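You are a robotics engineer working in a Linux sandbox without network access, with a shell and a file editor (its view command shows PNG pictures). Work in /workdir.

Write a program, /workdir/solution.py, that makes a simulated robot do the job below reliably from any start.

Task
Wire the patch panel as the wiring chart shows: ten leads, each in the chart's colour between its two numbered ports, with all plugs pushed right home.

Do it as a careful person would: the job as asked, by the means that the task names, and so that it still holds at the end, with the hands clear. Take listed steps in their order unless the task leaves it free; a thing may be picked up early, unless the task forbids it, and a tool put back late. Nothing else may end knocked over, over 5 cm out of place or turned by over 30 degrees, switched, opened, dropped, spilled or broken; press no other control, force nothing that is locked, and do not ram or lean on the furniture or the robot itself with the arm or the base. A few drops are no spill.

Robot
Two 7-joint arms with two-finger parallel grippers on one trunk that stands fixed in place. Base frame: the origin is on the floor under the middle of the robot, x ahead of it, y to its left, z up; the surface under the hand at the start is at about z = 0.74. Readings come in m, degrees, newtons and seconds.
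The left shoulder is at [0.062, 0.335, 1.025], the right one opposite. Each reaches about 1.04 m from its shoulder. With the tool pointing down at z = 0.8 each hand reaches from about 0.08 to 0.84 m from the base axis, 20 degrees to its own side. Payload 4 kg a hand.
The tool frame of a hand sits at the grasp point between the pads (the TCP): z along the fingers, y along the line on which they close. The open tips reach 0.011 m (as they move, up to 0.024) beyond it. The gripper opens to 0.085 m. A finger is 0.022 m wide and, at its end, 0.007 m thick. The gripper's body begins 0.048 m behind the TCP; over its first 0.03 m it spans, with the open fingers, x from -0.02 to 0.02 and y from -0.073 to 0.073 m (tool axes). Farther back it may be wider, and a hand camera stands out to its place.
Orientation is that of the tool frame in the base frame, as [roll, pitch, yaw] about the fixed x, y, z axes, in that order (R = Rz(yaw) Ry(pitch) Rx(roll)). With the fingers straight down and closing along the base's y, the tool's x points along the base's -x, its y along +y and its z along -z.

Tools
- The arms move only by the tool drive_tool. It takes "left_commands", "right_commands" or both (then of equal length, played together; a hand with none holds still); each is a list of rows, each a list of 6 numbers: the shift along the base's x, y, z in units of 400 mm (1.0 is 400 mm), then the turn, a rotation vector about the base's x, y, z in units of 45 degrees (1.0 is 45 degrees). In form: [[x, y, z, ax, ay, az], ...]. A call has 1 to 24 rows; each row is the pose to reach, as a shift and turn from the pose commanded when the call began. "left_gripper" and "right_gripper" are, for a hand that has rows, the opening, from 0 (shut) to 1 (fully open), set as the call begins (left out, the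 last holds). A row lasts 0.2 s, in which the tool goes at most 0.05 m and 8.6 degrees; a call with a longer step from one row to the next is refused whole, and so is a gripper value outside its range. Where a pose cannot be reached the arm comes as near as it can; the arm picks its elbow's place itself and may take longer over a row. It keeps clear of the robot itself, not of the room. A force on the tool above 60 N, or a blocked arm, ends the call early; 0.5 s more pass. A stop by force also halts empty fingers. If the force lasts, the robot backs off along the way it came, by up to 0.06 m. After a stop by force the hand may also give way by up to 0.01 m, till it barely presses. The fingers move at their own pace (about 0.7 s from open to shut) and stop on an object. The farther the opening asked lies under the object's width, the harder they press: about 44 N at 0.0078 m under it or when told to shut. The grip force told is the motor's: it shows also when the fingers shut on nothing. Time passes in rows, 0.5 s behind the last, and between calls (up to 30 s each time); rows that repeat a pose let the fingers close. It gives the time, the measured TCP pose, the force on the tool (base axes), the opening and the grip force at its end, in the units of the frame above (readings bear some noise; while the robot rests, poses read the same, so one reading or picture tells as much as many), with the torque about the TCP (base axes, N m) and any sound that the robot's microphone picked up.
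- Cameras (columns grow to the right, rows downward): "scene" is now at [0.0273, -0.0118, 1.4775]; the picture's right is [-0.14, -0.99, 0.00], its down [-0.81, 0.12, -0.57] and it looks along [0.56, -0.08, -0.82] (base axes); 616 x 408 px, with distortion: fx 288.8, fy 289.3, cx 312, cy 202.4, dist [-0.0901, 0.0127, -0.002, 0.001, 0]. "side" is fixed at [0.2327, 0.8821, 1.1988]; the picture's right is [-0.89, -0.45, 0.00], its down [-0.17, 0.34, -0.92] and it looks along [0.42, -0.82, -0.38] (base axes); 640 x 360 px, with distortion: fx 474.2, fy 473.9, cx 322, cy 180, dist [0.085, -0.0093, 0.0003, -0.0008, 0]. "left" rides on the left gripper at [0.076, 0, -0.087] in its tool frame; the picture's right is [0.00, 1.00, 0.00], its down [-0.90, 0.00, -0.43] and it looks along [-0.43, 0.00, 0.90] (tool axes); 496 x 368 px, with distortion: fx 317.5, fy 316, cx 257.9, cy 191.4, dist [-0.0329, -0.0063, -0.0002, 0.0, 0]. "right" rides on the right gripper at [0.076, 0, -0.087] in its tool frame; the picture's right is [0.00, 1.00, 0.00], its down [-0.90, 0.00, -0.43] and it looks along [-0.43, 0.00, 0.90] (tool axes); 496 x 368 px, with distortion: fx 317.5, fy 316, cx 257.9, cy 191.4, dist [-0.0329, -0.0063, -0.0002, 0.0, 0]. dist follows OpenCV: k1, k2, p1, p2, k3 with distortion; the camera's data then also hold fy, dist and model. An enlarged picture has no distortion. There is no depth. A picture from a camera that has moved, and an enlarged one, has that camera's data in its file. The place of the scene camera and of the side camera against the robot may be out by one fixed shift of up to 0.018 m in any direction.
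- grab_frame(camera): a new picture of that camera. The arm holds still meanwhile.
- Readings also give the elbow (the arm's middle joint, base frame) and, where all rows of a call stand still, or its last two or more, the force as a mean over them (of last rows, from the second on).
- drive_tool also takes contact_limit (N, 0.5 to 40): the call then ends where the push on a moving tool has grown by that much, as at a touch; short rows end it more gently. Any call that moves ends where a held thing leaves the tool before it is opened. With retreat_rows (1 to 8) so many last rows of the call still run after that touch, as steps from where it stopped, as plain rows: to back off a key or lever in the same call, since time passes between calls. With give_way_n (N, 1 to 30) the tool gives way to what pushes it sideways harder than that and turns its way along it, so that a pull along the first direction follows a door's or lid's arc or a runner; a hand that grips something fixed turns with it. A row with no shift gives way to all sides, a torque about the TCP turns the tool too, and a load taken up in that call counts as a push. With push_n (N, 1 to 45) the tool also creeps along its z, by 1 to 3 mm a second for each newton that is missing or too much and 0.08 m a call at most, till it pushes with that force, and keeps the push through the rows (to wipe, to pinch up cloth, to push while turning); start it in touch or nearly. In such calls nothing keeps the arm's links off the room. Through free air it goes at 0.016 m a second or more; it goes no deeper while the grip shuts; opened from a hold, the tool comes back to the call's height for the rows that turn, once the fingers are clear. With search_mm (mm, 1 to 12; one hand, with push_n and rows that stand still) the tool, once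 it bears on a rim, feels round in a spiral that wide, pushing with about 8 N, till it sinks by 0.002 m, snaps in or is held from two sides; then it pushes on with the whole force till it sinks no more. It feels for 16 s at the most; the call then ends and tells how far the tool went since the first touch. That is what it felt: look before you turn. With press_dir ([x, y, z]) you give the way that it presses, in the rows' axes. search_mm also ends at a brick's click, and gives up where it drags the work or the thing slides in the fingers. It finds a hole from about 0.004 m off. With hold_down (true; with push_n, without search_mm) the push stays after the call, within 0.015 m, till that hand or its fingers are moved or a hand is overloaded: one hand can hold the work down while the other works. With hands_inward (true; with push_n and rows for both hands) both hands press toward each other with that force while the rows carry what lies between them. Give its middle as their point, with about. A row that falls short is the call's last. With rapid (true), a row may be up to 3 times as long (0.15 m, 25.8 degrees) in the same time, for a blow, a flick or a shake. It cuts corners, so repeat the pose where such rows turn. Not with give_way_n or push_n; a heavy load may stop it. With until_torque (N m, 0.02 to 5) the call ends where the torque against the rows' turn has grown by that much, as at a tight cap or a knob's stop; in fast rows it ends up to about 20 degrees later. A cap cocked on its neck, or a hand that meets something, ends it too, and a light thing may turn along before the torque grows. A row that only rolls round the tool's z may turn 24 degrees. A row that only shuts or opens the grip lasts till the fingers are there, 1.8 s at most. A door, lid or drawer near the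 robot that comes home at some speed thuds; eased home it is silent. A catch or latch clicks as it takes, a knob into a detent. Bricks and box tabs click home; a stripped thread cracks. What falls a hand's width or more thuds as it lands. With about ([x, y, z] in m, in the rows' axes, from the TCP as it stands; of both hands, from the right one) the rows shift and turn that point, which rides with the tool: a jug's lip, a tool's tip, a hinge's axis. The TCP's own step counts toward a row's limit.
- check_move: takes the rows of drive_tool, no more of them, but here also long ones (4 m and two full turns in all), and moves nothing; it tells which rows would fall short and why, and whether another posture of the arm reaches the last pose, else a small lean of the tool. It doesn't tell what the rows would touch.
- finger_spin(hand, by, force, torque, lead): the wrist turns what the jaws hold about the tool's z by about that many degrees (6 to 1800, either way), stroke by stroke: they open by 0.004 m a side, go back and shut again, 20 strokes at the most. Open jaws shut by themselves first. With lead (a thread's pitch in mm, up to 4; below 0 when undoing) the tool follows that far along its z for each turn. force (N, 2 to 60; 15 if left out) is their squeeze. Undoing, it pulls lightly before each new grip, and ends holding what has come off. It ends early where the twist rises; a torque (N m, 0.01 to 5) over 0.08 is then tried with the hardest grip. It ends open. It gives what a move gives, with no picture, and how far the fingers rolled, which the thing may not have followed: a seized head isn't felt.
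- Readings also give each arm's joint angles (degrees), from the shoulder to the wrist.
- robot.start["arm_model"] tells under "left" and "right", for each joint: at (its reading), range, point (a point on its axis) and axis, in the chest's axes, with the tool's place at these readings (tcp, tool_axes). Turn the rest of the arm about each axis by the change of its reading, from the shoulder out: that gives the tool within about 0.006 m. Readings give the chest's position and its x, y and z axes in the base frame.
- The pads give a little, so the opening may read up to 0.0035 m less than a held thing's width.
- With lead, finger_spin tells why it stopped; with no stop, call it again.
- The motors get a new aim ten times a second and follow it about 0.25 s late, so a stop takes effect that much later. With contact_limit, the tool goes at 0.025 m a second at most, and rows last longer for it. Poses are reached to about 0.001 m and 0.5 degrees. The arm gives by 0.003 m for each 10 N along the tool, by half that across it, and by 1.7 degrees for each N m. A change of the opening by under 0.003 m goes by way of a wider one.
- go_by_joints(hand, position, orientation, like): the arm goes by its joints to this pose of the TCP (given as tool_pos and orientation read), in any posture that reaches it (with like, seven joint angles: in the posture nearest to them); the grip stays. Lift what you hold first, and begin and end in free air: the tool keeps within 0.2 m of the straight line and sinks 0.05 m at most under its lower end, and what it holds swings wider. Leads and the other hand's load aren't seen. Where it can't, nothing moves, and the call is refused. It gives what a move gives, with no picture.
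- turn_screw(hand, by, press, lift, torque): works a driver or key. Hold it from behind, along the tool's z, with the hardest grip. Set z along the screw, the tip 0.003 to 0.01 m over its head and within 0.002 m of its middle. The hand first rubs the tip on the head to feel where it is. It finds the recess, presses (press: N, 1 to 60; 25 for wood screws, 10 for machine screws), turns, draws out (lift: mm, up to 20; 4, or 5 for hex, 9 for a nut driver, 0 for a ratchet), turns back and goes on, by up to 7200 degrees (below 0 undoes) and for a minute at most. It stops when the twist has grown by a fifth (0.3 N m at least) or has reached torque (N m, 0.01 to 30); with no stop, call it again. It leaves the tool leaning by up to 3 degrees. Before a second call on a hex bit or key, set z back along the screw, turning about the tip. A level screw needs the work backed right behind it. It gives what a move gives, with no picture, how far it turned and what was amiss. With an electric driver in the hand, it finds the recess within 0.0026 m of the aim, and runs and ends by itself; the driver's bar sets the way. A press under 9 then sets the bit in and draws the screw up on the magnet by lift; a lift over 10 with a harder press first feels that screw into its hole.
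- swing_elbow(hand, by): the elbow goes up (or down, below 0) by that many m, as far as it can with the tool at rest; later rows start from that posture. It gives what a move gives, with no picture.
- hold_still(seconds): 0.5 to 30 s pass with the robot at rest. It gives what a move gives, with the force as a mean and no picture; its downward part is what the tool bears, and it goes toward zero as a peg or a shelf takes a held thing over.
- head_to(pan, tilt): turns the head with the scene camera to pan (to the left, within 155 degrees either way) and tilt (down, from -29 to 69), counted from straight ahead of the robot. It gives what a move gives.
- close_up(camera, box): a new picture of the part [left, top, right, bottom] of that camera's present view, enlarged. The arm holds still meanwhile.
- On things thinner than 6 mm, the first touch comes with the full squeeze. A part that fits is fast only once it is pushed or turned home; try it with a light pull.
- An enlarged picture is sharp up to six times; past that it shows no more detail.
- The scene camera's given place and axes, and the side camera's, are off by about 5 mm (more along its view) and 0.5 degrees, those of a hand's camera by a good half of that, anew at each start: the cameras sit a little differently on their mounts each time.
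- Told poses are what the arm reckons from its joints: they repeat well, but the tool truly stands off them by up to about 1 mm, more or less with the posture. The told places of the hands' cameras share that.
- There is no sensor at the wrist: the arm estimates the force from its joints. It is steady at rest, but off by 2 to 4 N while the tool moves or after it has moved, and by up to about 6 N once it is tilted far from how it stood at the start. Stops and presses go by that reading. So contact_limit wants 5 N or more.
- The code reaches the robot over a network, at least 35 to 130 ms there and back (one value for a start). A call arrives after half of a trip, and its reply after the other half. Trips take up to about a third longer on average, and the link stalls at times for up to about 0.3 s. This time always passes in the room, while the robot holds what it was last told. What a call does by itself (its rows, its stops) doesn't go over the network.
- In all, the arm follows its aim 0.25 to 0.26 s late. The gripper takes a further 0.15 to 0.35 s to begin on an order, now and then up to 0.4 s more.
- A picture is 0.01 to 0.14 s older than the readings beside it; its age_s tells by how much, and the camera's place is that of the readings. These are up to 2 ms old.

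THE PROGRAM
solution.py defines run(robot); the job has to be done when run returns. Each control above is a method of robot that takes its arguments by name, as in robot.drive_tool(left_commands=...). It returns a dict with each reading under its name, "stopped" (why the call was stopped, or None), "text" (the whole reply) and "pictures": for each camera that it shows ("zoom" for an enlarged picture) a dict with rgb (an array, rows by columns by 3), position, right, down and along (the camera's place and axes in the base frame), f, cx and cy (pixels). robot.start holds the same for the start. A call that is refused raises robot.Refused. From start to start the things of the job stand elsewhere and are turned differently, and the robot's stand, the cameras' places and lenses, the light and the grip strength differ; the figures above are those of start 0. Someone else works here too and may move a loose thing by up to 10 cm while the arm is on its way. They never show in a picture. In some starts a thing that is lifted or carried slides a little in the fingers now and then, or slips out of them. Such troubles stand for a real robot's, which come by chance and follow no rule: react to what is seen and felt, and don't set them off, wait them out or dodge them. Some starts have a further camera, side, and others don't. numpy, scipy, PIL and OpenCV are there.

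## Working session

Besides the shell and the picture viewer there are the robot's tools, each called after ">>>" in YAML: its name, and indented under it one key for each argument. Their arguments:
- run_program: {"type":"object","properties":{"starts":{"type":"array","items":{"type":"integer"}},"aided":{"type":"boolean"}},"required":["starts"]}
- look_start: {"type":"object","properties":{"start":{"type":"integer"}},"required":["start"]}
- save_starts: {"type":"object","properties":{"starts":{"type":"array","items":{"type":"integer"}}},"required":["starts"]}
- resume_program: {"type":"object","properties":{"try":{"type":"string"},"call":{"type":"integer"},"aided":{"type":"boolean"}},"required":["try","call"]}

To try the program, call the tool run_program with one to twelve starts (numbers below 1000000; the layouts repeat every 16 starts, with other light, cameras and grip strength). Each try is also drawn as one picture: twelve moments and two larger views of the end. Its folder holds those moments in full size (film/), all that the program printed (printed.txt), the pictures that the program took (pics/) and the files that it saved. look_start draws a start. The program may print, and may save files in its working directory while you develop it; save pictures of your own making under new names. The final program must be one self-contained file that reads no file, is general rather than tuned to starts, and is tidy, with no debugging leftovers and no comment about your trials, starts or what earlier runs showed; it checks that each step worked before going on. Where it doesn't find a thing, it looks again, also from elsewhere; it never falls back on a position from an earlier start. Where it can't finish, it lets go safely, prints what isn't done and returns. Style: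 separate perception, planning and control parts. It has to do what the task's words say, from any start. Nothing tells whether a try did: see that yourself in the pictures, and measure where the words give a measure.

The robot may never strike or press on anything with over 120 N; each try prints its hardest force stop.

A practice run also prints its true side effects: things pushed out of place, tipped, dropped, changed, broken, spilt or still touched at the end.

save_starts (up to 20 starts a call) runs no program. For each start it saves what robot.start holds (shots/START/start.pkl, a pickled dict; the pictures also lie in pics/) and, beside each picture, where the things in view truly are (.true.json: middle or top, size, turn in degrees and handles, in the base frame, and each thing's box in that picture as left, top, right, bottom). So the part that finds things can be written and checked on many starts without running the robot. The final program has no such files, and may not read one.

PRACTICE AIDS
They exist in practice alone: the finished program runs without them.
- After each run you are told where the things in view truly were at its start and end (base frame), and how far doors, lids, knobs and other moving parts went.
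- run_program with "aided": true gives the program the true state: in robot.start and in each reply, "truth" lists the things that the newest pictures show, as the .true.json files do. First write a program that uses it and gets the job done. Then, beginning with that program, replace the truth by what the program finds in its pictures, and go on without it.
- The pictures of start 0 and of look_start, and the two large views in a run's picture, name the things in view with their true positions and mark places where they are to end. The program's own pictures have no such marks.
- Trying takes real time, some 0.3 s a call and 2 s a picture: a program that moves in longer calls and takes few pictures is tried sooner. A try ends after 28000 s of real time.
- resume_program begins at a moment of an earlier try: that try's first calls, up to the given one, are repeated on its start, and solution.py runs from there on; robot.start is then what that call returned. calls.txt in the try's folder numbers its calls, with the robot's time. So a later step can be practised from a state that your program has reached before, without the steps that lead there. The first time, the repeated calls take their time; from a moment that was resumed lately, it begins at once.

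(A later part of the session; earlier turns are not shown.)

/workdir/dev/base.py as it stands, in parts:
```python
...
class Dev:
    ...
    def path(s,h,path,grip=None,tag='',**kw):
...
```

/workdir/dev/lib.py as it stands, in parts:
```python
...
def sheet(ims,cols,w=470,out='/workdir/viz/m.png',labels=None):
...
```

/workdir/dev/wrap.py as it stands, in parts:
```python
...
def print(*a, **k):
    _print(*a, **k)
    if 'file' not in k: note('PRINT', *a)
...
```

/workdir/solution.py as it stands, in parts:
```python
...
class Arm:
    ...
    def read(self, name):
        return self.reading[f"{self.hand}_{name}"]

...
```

>>> run_program:
  starts: [512,518,520,523,513,514,515,516,522,525,526,527]

```text
start 512: the program ran to its end; ended at 1087 s after 658 calls; force stops 0; side effects: none; picture: runs/027_start512/film.png
truly, at the start (base frame, m): red patch lead middle [0.598, -0.266, 0.743]; red plug middle [0.744, -0.276, 0.746], turned -97.0 degrees; red plug middle [0.454, -0.24, 0.746], turned -97.0 degrees; blue patch lead middle [0.638, 0.359, 0.743]; blue plug middle [0.781, 0.387, 0.746], turned -76.0 degrees; blue plug middle [0.498, 0.316, 0.746], turned -76.0 degrees; yellow patch lead middle [0.577, -0.495, 0.743]; yellow plug middle [0.723, -0.488, 0.746], turned -91.0 degrees; yellow plug middle [0.431, -0.485, 0.746], turned -91.0 degrees; black patch lead middle [0.597, 0.213, 0.743]; black plug middle [0.743, 0.215, 0.746], turned -86.0 degrees; black plug middle [0.452, 0.194, 0.746], turned -86.0 degrees; green patch lead middle [0.542, -0.364, 0.744]; green plug middle [0.662, -0.299, 0.746], turned -47.0 degrees; green plug middle [0.403, -0.351, 0.746], turned -103.0 degrees; red patch lead middle [0.649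, 0.433, 0.743]
truly, at the end (base frame, m): red patch lead middle [0.589, -0.018, 0.854]; red plug middle [0.533, -0.036, 0.797], turned 158.0 degrees; red plug middle [0.623, -0.068, 0.797], turned -23.0 degrees; blue patch lead middle [0.584, 0.071, 0.853]; blue plug middle [0.533, 0.092, 0.797], turned 57.0 degrees; blue plug middle [0.623, 0.124, 0.797], turned -161.0 degrees; yellow patch lead middle [0.579, 0.053, 0.87]; yellow plug middle [0.533, 0.06, 0.797], turned 70.0 degrees; yellow plug middle [0.623, 0.092, 0.797], turned 147.0 degrees; black patch lead middle [0.584, -0.012, 0.84]; black plug middle [0.533, 0.028, 0.797], turned 64.0 degrees; black plug middle [0.623, 0.028, 0.797], turned -162.0 degrees; green patch lead middle [0.583, -0.127, 0.853]; green plug middle [0.533, -0.164, 0.797], turned 121.0 degrees; green plug middle [0.623, -0.164, 0.797], turned -14.0 degrees; red patch lead middle [0.592, 0.103, 0.85]
All ten leads are wired and pushed home.

start 518: the program ran to its end; ended at 1111 s after 659 calls; force stops 0; side effects: none; picture: runs/027_start518/film.png
truly, at the start (base frame, m): red patch lead middle [0.579, -0.26, 0.743]; red plug middle [0.724, -0.273, 0.746], turned -98.0 degrees; red plug middle [0.436, -0.23, 0.746], turned -98.0 degrees; blue patch lead middle [0.557, 0.316, 0.743]; blue plug middle [0.703, 0.309, 0.746], turned -90.0 degrees; blue plug middle [0.411, 0.307, 0.746], turned -90.0 degrees; yellow patch lead middle [0.62, -0.474, 0.743]; yellow plug middle [0.764, -0.451, 0.746], turned -84.0 degrees; yellow plug middle [0.474, -0.481, 0.746], turned -84.0 degrees; black patch lead middle [0.572, 0.214, 0.743]; black plug middle [0.718, 0.22, 0.746], turned -85.0 degrees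; black plug middle [0.428, 0.192, 0.746], turned -85.0 degrees; green patch lead middle [0.576, -0.36, 0.743]; green plug middle [0.722, -0.355, 0.746], turned -92.0 degrees; green plug middle [0.431, -0.347, 0.746], turned -92.0 degrees; red patch lead middle [0.574, 0.43, 0.743]
truly, at the end (base frame, m): red patch lead middle [0.579, -0.025, 0.865]; red plug middle [0.533, -0.036, 0.797], turned -126.0 degrees; red plug middle [0.623, -0.068, 0.797], turned -21.0 degrees; blue patch lead middle [0.585, 0.072, 0.855]; blue plug middle [0.533, 0.092, 0.797], turned 56.0 degrees; blue plug middle [0.623, 0.124, 0.797], turned -158.0 degrees; yellow patch lead middle [0.58, -0.155, 0.843]; yellow plug middle [0.533, -0.196, 0.797], turned 127.0 degrees; yellow plug middle [0.623, -0.196, 0.797], turned -21.0 degrees; black patch lead middle [0.584, -0.012, 0.835]; black plug middle [0.533, 0.028, 0.797], turned 63.0 degrees; black plug middle [0.623, 0.028, 0.797], turned -161.0 degrees; green patch lead middle [0.583, -0.127, 0.854]; green plug middle [0.533, -0.164, 0.797], turned 121.0 degrees; green plug middle [0.623, -0.164, 0.797], turned -16.0 degrees; red patch lead middle [0.591, 0.103, 0.851]
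All ten leads are wired and pushed home.

start 520: the program ran to its end; ended at 1194 s after 707 calls; force stops 0; side effects: none; picture: runs/027_start520/film.png
truly, at the start (base frame, m): red patch lead middle [0.526, -0.072, 0.743]; red plug middle [0.672, -0.068, 0.746], turned -92.0 degrees; red plug middle [0.381, -0.058, 0.746], turned -92.0 degrees; blue patch lead middle [0.526, 0.52, 0.743]; blue plug middle [0.672, 0.516, 0.746], turned -88.0 degrees; blue plug middle [0.38, 0.508, 0.746], turned -88.0 degrees; yellow patch lead middle [0.573, -0.253, 0.743]; yellow plug middle [0.719, -0.246, 0.746], turned -90.0 degrees; yellow plug middle [0.427, -0.244, 0.746], turned -90.0 degrees; black patch lead middle [0.514, 0.429, 0.743]; black plug middle [0.66, 0.439, 0.746], turned -83.0 degrees; black plug middle [0.37, 0.403, 0.746], turned -83.0 degrees; green patch lead middle [0.54, -0.164, 0.743]; green plug middle [0.685, -0.147, 0.746], turned -87.0 degrees; green plug middle [0.393, -0.164, 0.746], turned -87.0 degrees; red patch lead middle [0.525, 0.641, 0.743]
truly, at the end (base frame, m): red patch lead middle [0.535, 0.182, 0.857]; red plug middle [0.483, 0.164, 0.797], turned -180.0 degrees; red plug middle [0.573, 0.132, 0.797], turned -21.0 degrees; blue patch lead middle [0.534, 0.271, 0.854]; blue plug middle [0.483, 0.292, 0.797], turned 56.0 degrees; blue plug middle [0.573, 0.324, 0.797], turned -160.0 degrees; yellow patch lead middle [0.533, 0.25, 0.868]; yellow plug middle [0.483, 0.26, 0.797], turned 72.0 degrees; yellow plug middle [0.573, 0.292, 0.797], turned 148.0 degrees; black patch lead middle [0.537, 0.189, 0.845]; black plug middle [0.483, 0.228, 0.797], turned 61.0 degrees; black plug middle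 [0.573, 0.228, 0.797], turned -161.0 degrees; green patch lead middle [0.533, 0.074, 0.853]; green plug middle [0.483, 0.036, 0.797], turned 124.0 degrees; green plug middle [0.573, 0.036, 0.797], turned -18.0 degrees; red patch lead middle [0.54, 0.302, 0.852]
All ten leads are wired and pushed home.

start 523: the program ran to its end; ended at 1125 s after 672 calls; force stops 0; side effects: none; picture: runs/027_start523/film.png
truly, at the start (base frame, m): red patch lead middle [0.443, -0.216, 0.743]; red plug middle [0.589, -0.227, 0.746], turned -98.0 degrees; red plug middle [0.3, -0.188, 0.746], turned -98.0 degrees; blue patch lead middle [0.494, 0.379, 0.743]; blue plug middle [0.64, 0.369, 0.746], turned -91.0 degrees; blue plug middle [0.348, 0.373, 0.746], turned -91.0 degrees; yellow patch lead middle [0.509, -0.446, 0.743]; yellow plug middle [0.651, -0.41, 0.746], turned -79.0 degrees; yellow plug middle [0.364, -0.466, 0.746], turned -79.0 degrees; black patch lead middle [0.554, 0.316, 0.743]; black plug middle [0.699, 0.333, 0.746], turned -80.0 degrees; black plug middle [0.411, 0.282, 0.746], turned -80.0 degrees; green patch lead middle [0.551, -0.323, 0.743]; green plug middle [0.697, -0.332, 0.746], turned -96.0 degrees; green plug middle [0.407, -0.297, 0.746], turned -97.0 degrees; red patch lead middle [0.477, 0.505, 0.743]
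truly, at the end (base frame, m): red patch lead middle [0.483, 0.03, 0.86]; red plug middle [0.433, 0.014, 0.797], turned -175.0 degrees; red plug middle [0.523, -0.018, 0.797], turned -22.0 degrees; blue patch lead middle [0.484, 0.122, 0.855]; blue plug middle [0.433, 0.142, 0.797], turned 55.0 degrees; blue plug middle [0.523, 0.174, 0.797], turned -158.0 degrees; yellow patch lead middle [0.48, -0.105, 0.845]; yellow plug middle [0.433, -0.146, 0.797], turned 136.0 degrees; yellow plug middle [0.523, -0.146, 0.797], turned -23.0 degrees; black patch lead middle [0.487, 0.039, 0.846]; black plug middle [0.433, 0.078, 0.797], turned 64.0 degrees; black plug middle [0.523, 0.078, 0.797], turned -165.0 degrees; green patch lead middle [0.483, -0.078, 0.855]; green plug middle [0.433, -0.114, 0.797], turned 117.0 degrees; green plug middle [0.523, -0.114, 0.797], turned -14.0 degrees; red patch lead middle [0.491, 0.153, 0.851]
All ten leads are wired and pushed home.

start 513: the program ran to its end; ended at 1094 s after 686 calls; force stops 0; side effects: none; picture: runs/027_start513/film.png
truly, at the start (base frame, m): red patch lead middle [0.553, -0.12, 0.743]; red plug middle [0.699, -0.122, 0.746], turned -94.0 degrees; red plug middle [0.408, -0.101, 0.746], turned -94.0 degrees; blue patch lead middle [0.622, 0.474, 0.743]; blue plug middle [0.767, 0.456, 0.746], turned -94.0 degrees; blue plug middle [0.476, 0.475, 0.746], turned -94.0 degrees; yellow patch lead middle [0.595, -0.334, 0.743]; yellow plug middle [0.74, -0.32, 0.746], turned -88.0 degrees; yellow plug middle [0.449, -0.332, 0.746], turned -88.0 degrees; black patch lead middle [0.557, 0.364, 0.743]; black plug middle [0.704, 0.36, 0.746], turned -88.0 degrees; black plug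 middle [0.412, 0.351, 0.746], turned -88.0 degrees; green patch lead middle [0.588, -0.223, 0.743]; green plug middle [0.734, -0.216, 0.746], turned -90.0 degrees; green plug middle [0.442, -0.215, 0.746], turned -90.0 degrees; red patch lead middle [0.659, 0.575, 0.743]
truly, at the end (base frame, m): red patch lead middle [0.584, 0.132, 0.857]; red plug middle [0.533, 0.114, 0.797], turned -177.0 degrees; red plug middle [0.623, 0.082, 0.797], turned -22.0 degrees; blue patch lead middle [0.582, 0.064, 0.865]; blue plug middle [0.533, 0.05, 0.797], turned 112.0 degrees; blue plug middle [0.623, 0.018, 0.797], turned 23.0 degrees; yellow patch lead middle [0.583, 0.2, 0.868]; yellow plug middle [0.533, 0.21, 0.797], turned 70.0 degrees; yellow plug middle [0.623, 0.242, 0.797], turned 149.0 degrees; black patch lead middle [0.588, 0.139, 0.845]; black plug middle [0.533, 0.178, 0.797], turned 65.0 degrees; black plug middle [0.623, 0.178, 0.797], turned -159.0 degrees; green patch lead middle [0.584, 0.024, 0.853]; green plug middle [0.533, -0.014, 0.797], turned 118.0 degrees; green plug middle [0.623, -0.014, 0.797], turned -18.0 degrees; red patch lead middle [0.592, 0.253, 0.85]
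All ten leads are wired and pushed home.

start 514: the program ran to its end; ended at 1106 s after 658 calls; force stops 0; side effects: none; picture: runs/027_start514/film.png
truly, at the start (base frame, m): red patch lead middle [0.535, -0.177, 0.743]; red plug middle [0.68, -0.162, 0.746], turned -92.0 degrees; red plug middle [0.39, -0.169, 0.746], turned -97.0 degrees; blue patch lead middle [0.541, 0.423, 0.743]; blue plug middle [0.687, 0.409, 0.746], turned -93.0 degrees; blue plug middle [0.395, 0.422, 0.746], turned -93.0 degrees; yellow patch lead middle [0.556, -0.341, 0.743]; yellow plug middle [0.702, -0.336, 0.746], turned -91.0 degrees; yellow plug middle [0.41, -0.33, 0.746], turned -91.0 degrees; black patch lead middle [0.605, 0.373, 0.743]; black plug middle [0.751, 0.374, 0.746], turned -89.0 degrees; black plug middle [0.461, 0.358, 0.746], turned -93.0 degrees; green patch lead middle [0.501, -0.266, 0.743]; green plug middle [0.647, -0.254, 0.746], turned -88.0 degrees; green plug middle [0.355, -0.262, 0.746], turned -88.0 degrees; red patch lead middle [0.554, 0.52, 0.743]
truly, at the end (base frame, m): red patch lead middle [0.533, 0.084, 0.825]; red plug middle [0.483, 0.064, 0.797], turned 122.0 degrees; red plug middle [0.573, 0.032, 0.797], turned -23.0 degrees; blue patch lead middle [0.535, 0.172, 0.855]; blue plug middle [0.483, 0.192, 0.797], turned 61.0 degrees; blue plug middle [0.573, 0.224, 0.797], turned -162.0 degrees; yellow patch lead middle [0.534, 0.148, 0.866]; yellow plug middle [0.483, 0.16, 0.797], turned 61.0 degrees; yellow plug middle [0.573, 0.192, 0.797], turned 162.0 degrees; black patch lead middle [0.536, 0.09, 0.846]; black plug middle [0.483, 0.128, 0.797], turned 68.0 degrees; black plug middle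 [0.573, 0.128, 0.797], turned -171.0 degrees; green patch lead middle [0.534, -0.026, 0.852]; green plug middle [0.483, -0.064, 0.797], turned 121.0 degrees; green plug middle [0.573, -0.064, 0.797], turned -19.0 degrees; red patch lead middle [0.542, 0.203, 0.85]
All ten leads are wired and pushed home.

start 515: the program ran to its end; ended at 1116 s after 658 calls; force stops 0; side effects: none; picture: runs/027_start515/film.png
truly, at the start (base frame, m): red patch lead middle [0.518, -0.152, 0.743]; red plug middle [0.662, -0.176, 0.746], turned -102.0 degrees; red plug middle [0.381, -0.104, 0.746], turned -109.0 degrees; blue patch lead middle [0.563, 0.426, 0.743]; blue plug middle [0.708, 0.409, 0.746], turned -93.0 degrees; blue plug middle [0.417, 0.426, 0.746], turned -93.0 degrees; yellow patch lead middle [0.554, -0.352, 0.743]; yellow plug middle [0.7, -0.355, 0.746], turned -94.0 degrees; yellow plug middle [0.409, -0.333, 0.746], turned -94.0 degrees; black patch lead middle [0.584, 0.348, 0.743]; black plug middle [0.729, 0.335, 0.746], turned -92.0 degrees; black plug middle [0.438, 0.34, 0.746], turned -87.0 degrees; green patch lead middle [0.605, -0.278, 0.743]; green plug middle [0.751, -0.264, 0.746], turned -88.0 degrees; green plug middle [0.459, -0.276, 0.746], turned -88.0 degrees; red patch lead middle [0.581, 0.549, 0.743]
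truly, at the end (base frame, m): red patch lead middle [0.528, 0.076, 0.865]; red plug middle [0.483, 0.064, 0.797], turned -120.0 degrees; red plug middle [0.573, 0.032, 0.797], turned -22.0 degrees; blue patch lead middle [0.535, 0.015, 0.863]; blue plug middle [0.483, 0.0, 0.797], turned 123.0 degrees; blue plug middle [0.573, -0.032, 0.797], turned 16.0 degrees; yellow patch lead middle [0.532, 0.15, 0.868]; yellow plug middle [0.483, 0.16, 0.797], turned 70.0 degrees; yellow plug middle [0.573, 0.192, 0.797], turned 146.0 degrees; black patch lead middle [0.536, 0.089, 0.846]; black plug middle [0.483, 0.128, 0.797], turned 72.0 degrees; black plug middle [0.573, 0.128, 0.797], turned -173.0 degrees; green patch lead middle [0.533, -0.026, 0.853]; green plug middle [0.483, -0.064, 0.797], turned 124.0 degrees; green plug middle [0.573, -0.064, 0.797], turned -19.0 degrees; red patch lead middle [0.54, 0.203, 0.851]
All ten leads are wired and pushed home.

start 516: the program ran to its end; ended at 1205 s after 709 calls; force stops 0; side effects: none; picture: runs/027_start516/film.png
truly, at the start (base frame, m): red patch lead middle [0.632, -0.128, 0.743]; red plug middle [0.778, -0.127, 0.746], turned -93.0 degrees; red plug middle [0.487, -0.112, 0.746], turned -93.0 degrees; blue patch lead middle [0.628, 0.526, 0.745]; blue plug middle [0.775, 0.529, 0.746], turned 84.0 degrees; blue plug middle [0.482, 0.515, 0.746], turned 102.0 degrees; yellow patch lead middle [0.622, -0.338, 0.743]; yellow plug middle [0.765, -0.369, 0.746], turned -106.0 degrees; yellow plug middle [0.484, -0.291, 0.746], turned -106.0 degrees; black patch lead middle [0.568, 0.389, 0.743]; black plug middle [0.714, 0.384, 0.746], turned -89.0 degrees; black plug middle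 [0.423, 0.377, 0.746], turned -89.0 degrees; green patch lead middle [0.578, -0.208, 0.743]; green plug middle [0.724, -0.204, 0.746], turned -92.0 degrees; green plug middle [0.432, -0.195, 0.746], turned -92.0 degrees; red patch lead middle [0.585, 0.569, 0.743]
truly, at the end (base frame, m): red patch lead middle [0.579, 0.127, 0.864]; red plug middle [0.533, 0.114, 0.797], turned -138.0 degrees; red plug middle [0.623, 0.082, 0.797], turned -20.0 degrees; blue patch lead middle [0.584, 0.229, 0.861]; blue plug middle [0.533, 0.242, 0.797], turned -170.0 degrees; blue plug middle [0.623, 0.274, 0.797], turned 39.0 degrees; yellow patch lead middle [0.578, 0.202, 0.869]; yellow plug middle [0.533, 0.21, 0.797], turned 71.0 degrees; yellow plug middle [0.623, 0.242, 0.797], turned 143.0 degrees; black patch lead middle [0.587, 0.139, 0.846]; black plug middle [0.533, 0.178, 0.797], turned 59.0 degrees; black plug middle [0.623, 0.178, 0.797], turned -158.0 degrees; green patch lead middle [0.584, 0.024, 0.852]; green plug middle [0.533, -0.014, 0.797], turned 122.0 degrees; green plug middle [0.623, -0.014, 0.797], turned -22.0 degrees; red patch lead middle [0.591, 0.254, 0.853]
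All ten leads are wired and pushed home.

start 522: the program ran to its end; ended at 1143 s after 665 calls; force stops 0; side effects: none; picture: runs/027_start522/film.png
truly, at the start (base frame, m): red patch lead middle [0.605, -0.109, 0.743]; red plug middle [0.751, -0.098, 0.746], turned -89.0 degrees; red plug middle [0.459, -0.102, 0.746], turned -89.0 degrees; blue patch lead middle [0.594, 0.473, 0.743]; blue plug middle [0.74, 0.46, 0.746], turned -92.0 degrees; blue plug middle [0.448, 0.47, 0.746], turned -92.0 degrees; yellow patch lead middle [0.606, -0.331, 0.743]; yellow plug middle [0.752, -0.341, 0.746], turned -97.0 degrees; yellow plug middle [0.462, -0.306, 0.746], turned -97.0 degrees; black patch lead middle [0.64, 0.379, 0.743]; black plug middle [0.786, 0.377, 0.746], turned -87.0 degrees; black plug middle [0.495, 0.364, 0.746], turned -87.0 degrees; green patch lead middle [0.638, -0.142, 0.743]; green plug middle [0.784, -0.134, 0.746], turned -90.0 degrees; green plug middle [0.492, -0.134, 0.746], turned -90.0 degrees; red patch lead middle [0.684, 0.596, 0.743]
truly, at the end (base frame, m): red patch lead middle [0.628, 0.126, 0.865]; red plug middle [0.583, 0.114, 0.797], turned -127.0 degrees; red plug middle [0.673, 0.082, 0.797], turned -20.0 degrees; blue patch lead middle [0.638, 0.069, 0.857]; blue plug middle [0.583, 0.05, 0.797], turned 129.0 degrees; blue plug middle [0.673, 0.018, 0.797], turned 0.0 degrees; yellow patch lead middle [0.632, 0.2, 0.868]; yellow plug middle [0.583, 0.21, 0.797], turned 68.0 degrees; yellow plug middle [0.673, 0.242, 0.797], turned 148.0 degrees; black patch lead middle [0.637, 0.139, 0.846]; black plug middle [0.583, 0.178, 0.797], turned 69.0 degrees; black plug middle [0.673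, 0.178, 0.797], turned -164.0 degrees; green patch lead middle [0.633, 0.024, 0.852]; green plug middle [0.583, -0.014, 0.797], turned 123.0 degrees; green plug middle [0.673, -0.014, 0.797], turned -18.0 degrees; red patch lead middle [0.641, 0.253, 0.851]
All ten leads are wired and pushed home.

start 525: the program ran to its end; ended at 1061 s after 656 calls; force stops 0; side effects: none; picture: runs/027_start525/film.png
truly, at the start (base frame, m): red patch lead middle [0.562, -0.126, 0.743]; red plug middle [0.708, -0.11, 0.746], turned -87.0 degrees; red plug middle [0.416, -0.124, 0.746], turned -87.0 degrees; blue patch lead middle [0.525, 0.478, 0.743]; blue plug middle [0.671, 0.469, 0.746], turned -90.0 degrees; blue plug middle [0.379, 0.47, 0.746], turned -90.0 degrees; yellow patch lead middle [0.508, -0.321, 0.743]; yellow plug middle [0.649, -0.284, 0.746], turned -78.0 degrees; yellow plug middle [0.364, -0.344, 0.746], turned -78.0 degrees; black patch lead middle [0.487, 0.38, 0.743]; black plug middle [0.633, 0.386, 0.746], turned -84.0 degrees; black plug middle [0.343, 0.357, 0.746], turned -84.0 degrees; green patch lead middle [0.5, -0.212, 0.743]; green plug middle [0.646, -0.199, 0.746], turned -88.0 degrees; green plug middle [0.354, -0.209, 0.746], turned -88.0 degrees; red patch lead middle [0.607, 0.545, 0.743]
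truly, at the end (base frame, m): red patch lead middle [0.529, 0.127, 0.864]; red plug middle [0.483, 0.114, 0.797], turned -166.0 degrees; red plug middle [0.573, 0.082, 0.797], turned -19.0 degrees; blue patch lead middle [0.535, 0.065, 0.862]; blue plug middle [0.483, 0.05, 0.797], turned 120.0 degrees; blue plug middle [0.573, 0.018, 0.797], turned 14.0 degrees; yellow patch lead middle [0.53, -0.004, 0.846]; yellow plug middle [0.483, -0.046, 0.797], turned 129.0 degrees; yellow plug middle [0.573, -0.046, 0.797], turned -19.0 degrees; black patch lead middle [0.537, 0.14, 0.846]; black plug middle [0.483, 0.178, 0.797], turned 67.0 degrees; black plug middle [0.573, 0.178, 0.797], turned -162.0 degrees; green patch lead middle [0.533, 0.024, 0.853]; green plug middle [0.483, -0.014, 0.797], turned 114.0 degrees; green plug middle [0.573, -0.014, 0.797], turned -11.0 degrees; red patch lead middle [0.541, 0.254, 0.851]
All ten leads are wired and pushed home.

start 526: the program ran to its end; ended at 1183 s after 717 calls; force stops 0; side effects: none; picture: runs/027_start526/film.png
truly, at the start (base frame, m): red patch lead middle [0.537, -0.079, 0.743]; red plug middle [0.683, -0.072, 0.746], turned -91.0 degrees; red plug middle [0.391, -0.069, 0.746], turned -91.0 degrees; blue patch lead middle [0.641, 0.504, 0.743]; blue plug middle [0.786, 0.482, 0.746], turned -95.0 degrees; blue plug middle [0.495, 0.51, 0.746], turned -95.0 degrees; yellow patch lead middle [0.557, -0.282, 0.743]; yellow plug middle [0.699, -0.25, 0.746], turned -81.0 degrees; yellow plug middle [0.411, -0.298, 0.746], turned -81.0 degrees; black patch lead middle [0.605, 0.405, 0.744]; black plug middle [0.751, 0.407, 0.746], turned -86.0 degrees; black plug middle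 [0.46, 0.385, 0.746], turned -85.0 degrees; green patch lead middle [0.577, -0.17, 0.743]; green plug middle [0.724, -0.167, 0.746], turned -92.0 degrees; green plug middle [0.432, -0.157, 0.746], turned -92.0 degrees; red patch lead middle [0.623, 0.65, 0.743]
truly, at the end (base frame, m): red patch lead middle [0.584, 0.183, 0.856]; red plug middle [0.533, 0.164, 0.797], turned 178.0 degrees; red plug middle [0.623, 0.132, 0.797], turned -20.0 degrees; blue patch lead middle [0.586, 0.116, 0.862]; blue plug middle [0.533, 0.101, 0.797], turned 123.0 degrees; blue plug middle [0.623, 0.068, 0.797], turned 0.0 degrees; yellow patch lead middle [0.58, 0.046, 0.842]; yellow plug middle [0.533, 0.004, 0.797], turned 135.0 degrees; yellow plug middle [0.623, 0.004, 0.797], turned -18.0 degrees; black patch lead middle [0.584, 0.188, 0.84]; black plug middle [0.533, 0.228, 0.797], turned 63.0 degrees; black plug middle [0.623, 0.228, 0.797], turned -162.0 degrees; green patch lead middle [0.583, 0.074, 0.853]; green plug middle [0.533, 0.036, 0.797], turned 121.0 degrees; green plug middle [0.623, 0.036, 0.797], turned -17.0 degrees; red patch lead middle [0.59, 0.303, 0.851]
All ten leads are wired and pushed home.

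start 527: the program ran to its end; ended at 1091 s after 673 calls; force stops 0; side effects: none; picture: runs/027_start527/film.png
truly, at the start (base frame, m): red patch lead middle [0.566, -0.08, 0.743]; red plug middle [0.712, -0.076, 0.746], turned -92.0 degrees; red plug middle [0.421, -0.066, 0.746], turned -92.0 degrees; blue patch lead middle [0.655, 0.513, 0.743]; blue plug middle [0.799, 0.488, 0.746], turned -97.0 degrees; blue plug middle [0.509, 0.522, 0.746], turned -97.0 degrees; yellow patch lead middle [0.535, -0.293, 0.743]; yellow plug middle [0.677, -0.328, 0.746], turned -107.0 degrees; yellow plug middle [0.398, -0.243, 0.746], turned -107.0 degrees; black patch lead middle [0.655, 0.455, 0.743]; black plug middle [0.8, 0.441, 0.746], turned -95.0 degrees; black plug middle [0.509, 0.46, 0.746], turned -102.0 degrees; green patch lead middle [0.662, -0.145, 0.744]; green plug middle [0.802, -0.099, 0.746], turned -79.0 degrees; green plug middle [0.528, -0.204, 0.749], turned -58.0 degrees; red patch lead middle [0.653, 0.605, 0.743]
truly, at the end (base frame, m): red patch lead middle [0.584, 0.181, 0.858]; red plug middle [0.533, 0.164, 0.797], turned -179.0 degrees; red plug middle [0.623, 0.132, 0.797], turned -23.0 degrees; blue patch lead middle [0.582, 0.112, 0.866]; blue plug middle [0.533, 0.1, 0.797], turned 122.0 degrees; blue plug middle [0.623, 0.068, 0.797], turned 15.0 degrees; yellow patch lead middle [0.582, 0.25, 0.868]; yellow plug middle [0.533, 0.26, 0.797], turned 69.0 degrees; yellow plug middle [0.623, 0.292, 0.797], turned 153.0 degrees; black patch lead middle [0.587, 0.188, 0.845]; black plug middle [0.533, 0.228, 0.797], turned 49.0 degrees; black plug middle [0.623, 0.228, 0.797], turned -158.0 degrees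; green patch lead middle [0.582, 0.066, 0.861]; green plug middle [0.533, 0.036, 0.797], turned -22.0 degrees; green plug middle [0.623, 0.036, 0.797], turned 143.0 degrees; red patch lead middle [0.591, 0.304, 0.85]
All ten leads are wired and pushed home.
```

```bash
cd /workdir && md5sum solution.py && ls -d runs/027_start* && ls runs/027_start512 && ls runs/027_start512/pics | tail -5 && sed -n 1,80p dev/lib.py
```

```text
dba7afdee279727c6ad8ba38a10c2210  solution.py
runs/027_start512
runs/027_start513
runs/027_start514
runs/027_start515
runs/027_start516
runs/027_start518
runs/027_start520
runs/027_start522
runs/027_start523
runs/027_start525
runs/027_start526
runs/027_start527
calls.txt
film
film.png
pics
printed.txt
solution.py
706_zoom.png
713_scene.json
713_scene.png
714_zoom.json
714_zoom.png
import sys,pickle,time,glob,os,json,numpy as np
for _f in sorted(glob.glob('/workdir/src/p[1-8]_*.py')): exec(compile(open(_f).read(),_f,'exec'))
np.set_printoptions(precision=4,suppress=True,linewidth=200)
def L(f):
    p=pickle.load(open(f,'rb'))
    if isinstance(p,dict) and 'png' in p: p['rgb']=cv2.imdecode(p.pop('png'),1)
    return p
def draw(view,plug,im=None,col=(255,0,255)):
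    im=view.rgb[...,::-1].copy() if im is None else im
    px=np.stack(np.meshgrid(np.arange(view.size[0]),np.arange(view.size[1])),-1).reshape(-1,2).astype(float)
    c=view.project(plug.centre); near=np.linalg.norm(px-c,axis=1)<0.04*view.scale_at(plug.centre)
    m=np.zeros(len(px),np.uint8); m[near]=plug_distance(view,px[near],plug)<0
    cv2.drawContours(im,cv2.findContours(m.reshape(im.shape[:2]),cv2.RETR_LIST,cv2.CHAIN_APPROX_NONE)[0],-1,col,1)
    cv2.circle(im,tuple(int(round(a)) for a in view.project(plug.tip)),2,col,-1); return im
def sheet(ims,cols,w=470,out='/workdir/viz/m.png',labels=None):
    o=[]
    for i,im in enumerate(ims):
        h=int(w*0.745); s=min(w/im.shape[1],h/im.shape[0])
        im=cv2.resize(im.astype(np.uint8),(int(im.shape[1]*s),int(im.shape[0]*s)),interpolation=cv2.INTER_AREA)
        c=np.zeros((h,w,3),np.uint8); c[:im.shape[0],:im.shape[1]]=im
        if labels: cv2.putText(c,str(labels[i]),(4,14),0,0.45,(255,0,255),1)
        o.append(c)
    while len(o)%cols: o.append(np.zeros_like(o[0]))
    cv2.imwrite(out,np.vstack([np.hstack(o[i:i+cols]) for i in range(0,len(o),cols)]))
def unpack(v):
    if isinstance(v,tuple) and len(v) and isinstance(v[0],str):
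        if v[0]=='VIEW':
            p=dict(v[1]); p['rgb']=cv2.imdecode(p.pop('png'),1); w=View(p); w.origin,w.axes=v[2],v[3]; return w
        return globals()[v[0]](**{k:unpack(x) for k,x in v[1].items()})
    if isinstance(v,list): return [unpack(x) for x in v]
    return v
def rec(f):
    d=pickle.load(open(f,'rb')); return unpack(d['args']),unpack(d['out']),d['truth']
def pic(f):
    p=json.load(open(f[:-4]+'.json')); p['rgb']=cv2.imread(f)[...,::-1].copy(); return p
```

```bash
cd /workdir && cat > /tmp/endsheet.py <<'E'
exec(open('/workdir/dev/lib.py').read())
ds=sorted(glob.glob('/workdir/runs/027_start*'))
ims=[];lab=[]
for d in ds:
    f=sorted(glob.glob(d+'/pics/*.png'),key=lambda s:int(os.path.basename(s).split('_')[0]))[-1]
    ims.append(cv2.imread(f));lab.append(d[-3:]+' '+os.path.basename(f))
    print(d, f, ims[-1].shape, open(d+'/printed.txt').read().strip().splitlines()[-3:])
for k in range(3):
    sheet(ims[4*k:4*k+4],2,w=900,labels=lab[4*k:4*k+4],out='/workdir/viz/e%d.png'%(k+1))
E
python3 /tmp/endsheet.py; for d in runs/027_start*; do md5sum $d/solution.py; done | awk '{print $1}' | sort | uniq -c
```

```text
/workdir/runs/027_start512 /workdir/runs/027_start512/pics/714_zoom.png (411, 616, 3) ['All ten leads are wired and pushed home.']
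/workdir/runs/027_start513 /workdir/runs/027_start513/pics/741_zoom.png (411, 616, 3) ['All ten leads are wired and pushed home.']
/workdir/runs/027_start514 /workdir/runs/027_start514/pics/714_zoom.png (411, 616, 3) ['All ten leads are wired and pushed home.']
/workdir/runs/027_start515 /workdir/runs/027_start515/pics/713_zoom.png (411, 616, 3) ['All ten leads are wired and pushed home.']
/workdir/runs/027_start516 /workdir/runs/027_start516/pics/765_zoom.png (411, 616, 3) ['All ten leads are wired and pushed home.']
/workdir/runs/027_start518 /workdir/runs/027_start518/pics/715_zoom.png (411, 616, 3) ['All ten leads are wired and pushed home.']
/workdir/runs/027_start520 /workdir/runs/027_start520/pics/764_zoom.png (411, 616, 3) ['All ten leads are wired and pushed home.']
/workdir/runs/027_start522 /workdir/runs/027_start522/pics/720_zoom.png (411, 616, 3) ['All ten leads are wired and pushed home.']
/workdir/runs/027_start523 /workdir/runs/027_start523/pics/728_zoom.png (411, 616, 3) ['All ten leads are wired and pushed home.']
/workdir/runs/027_start525 /workdir/runs/027_start525/pics/711_zoom.png (411, 616, 3) ['All ten leads are wired and pushed home.']
/workdir/runs/027_start526 /workdir/runs/027_start526/pics/773_zoom.png (411, 616, 3) ['All ten leads are wired and pushed home.']
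/workdir/runs/027_start527 /workdir/runs/027_start527/pics/728_zoom.png (411, 616, 3) ['All ten leads are wired and pushed home.']
     12 dba7afdee279727c6ad8ba38a10c2210
```

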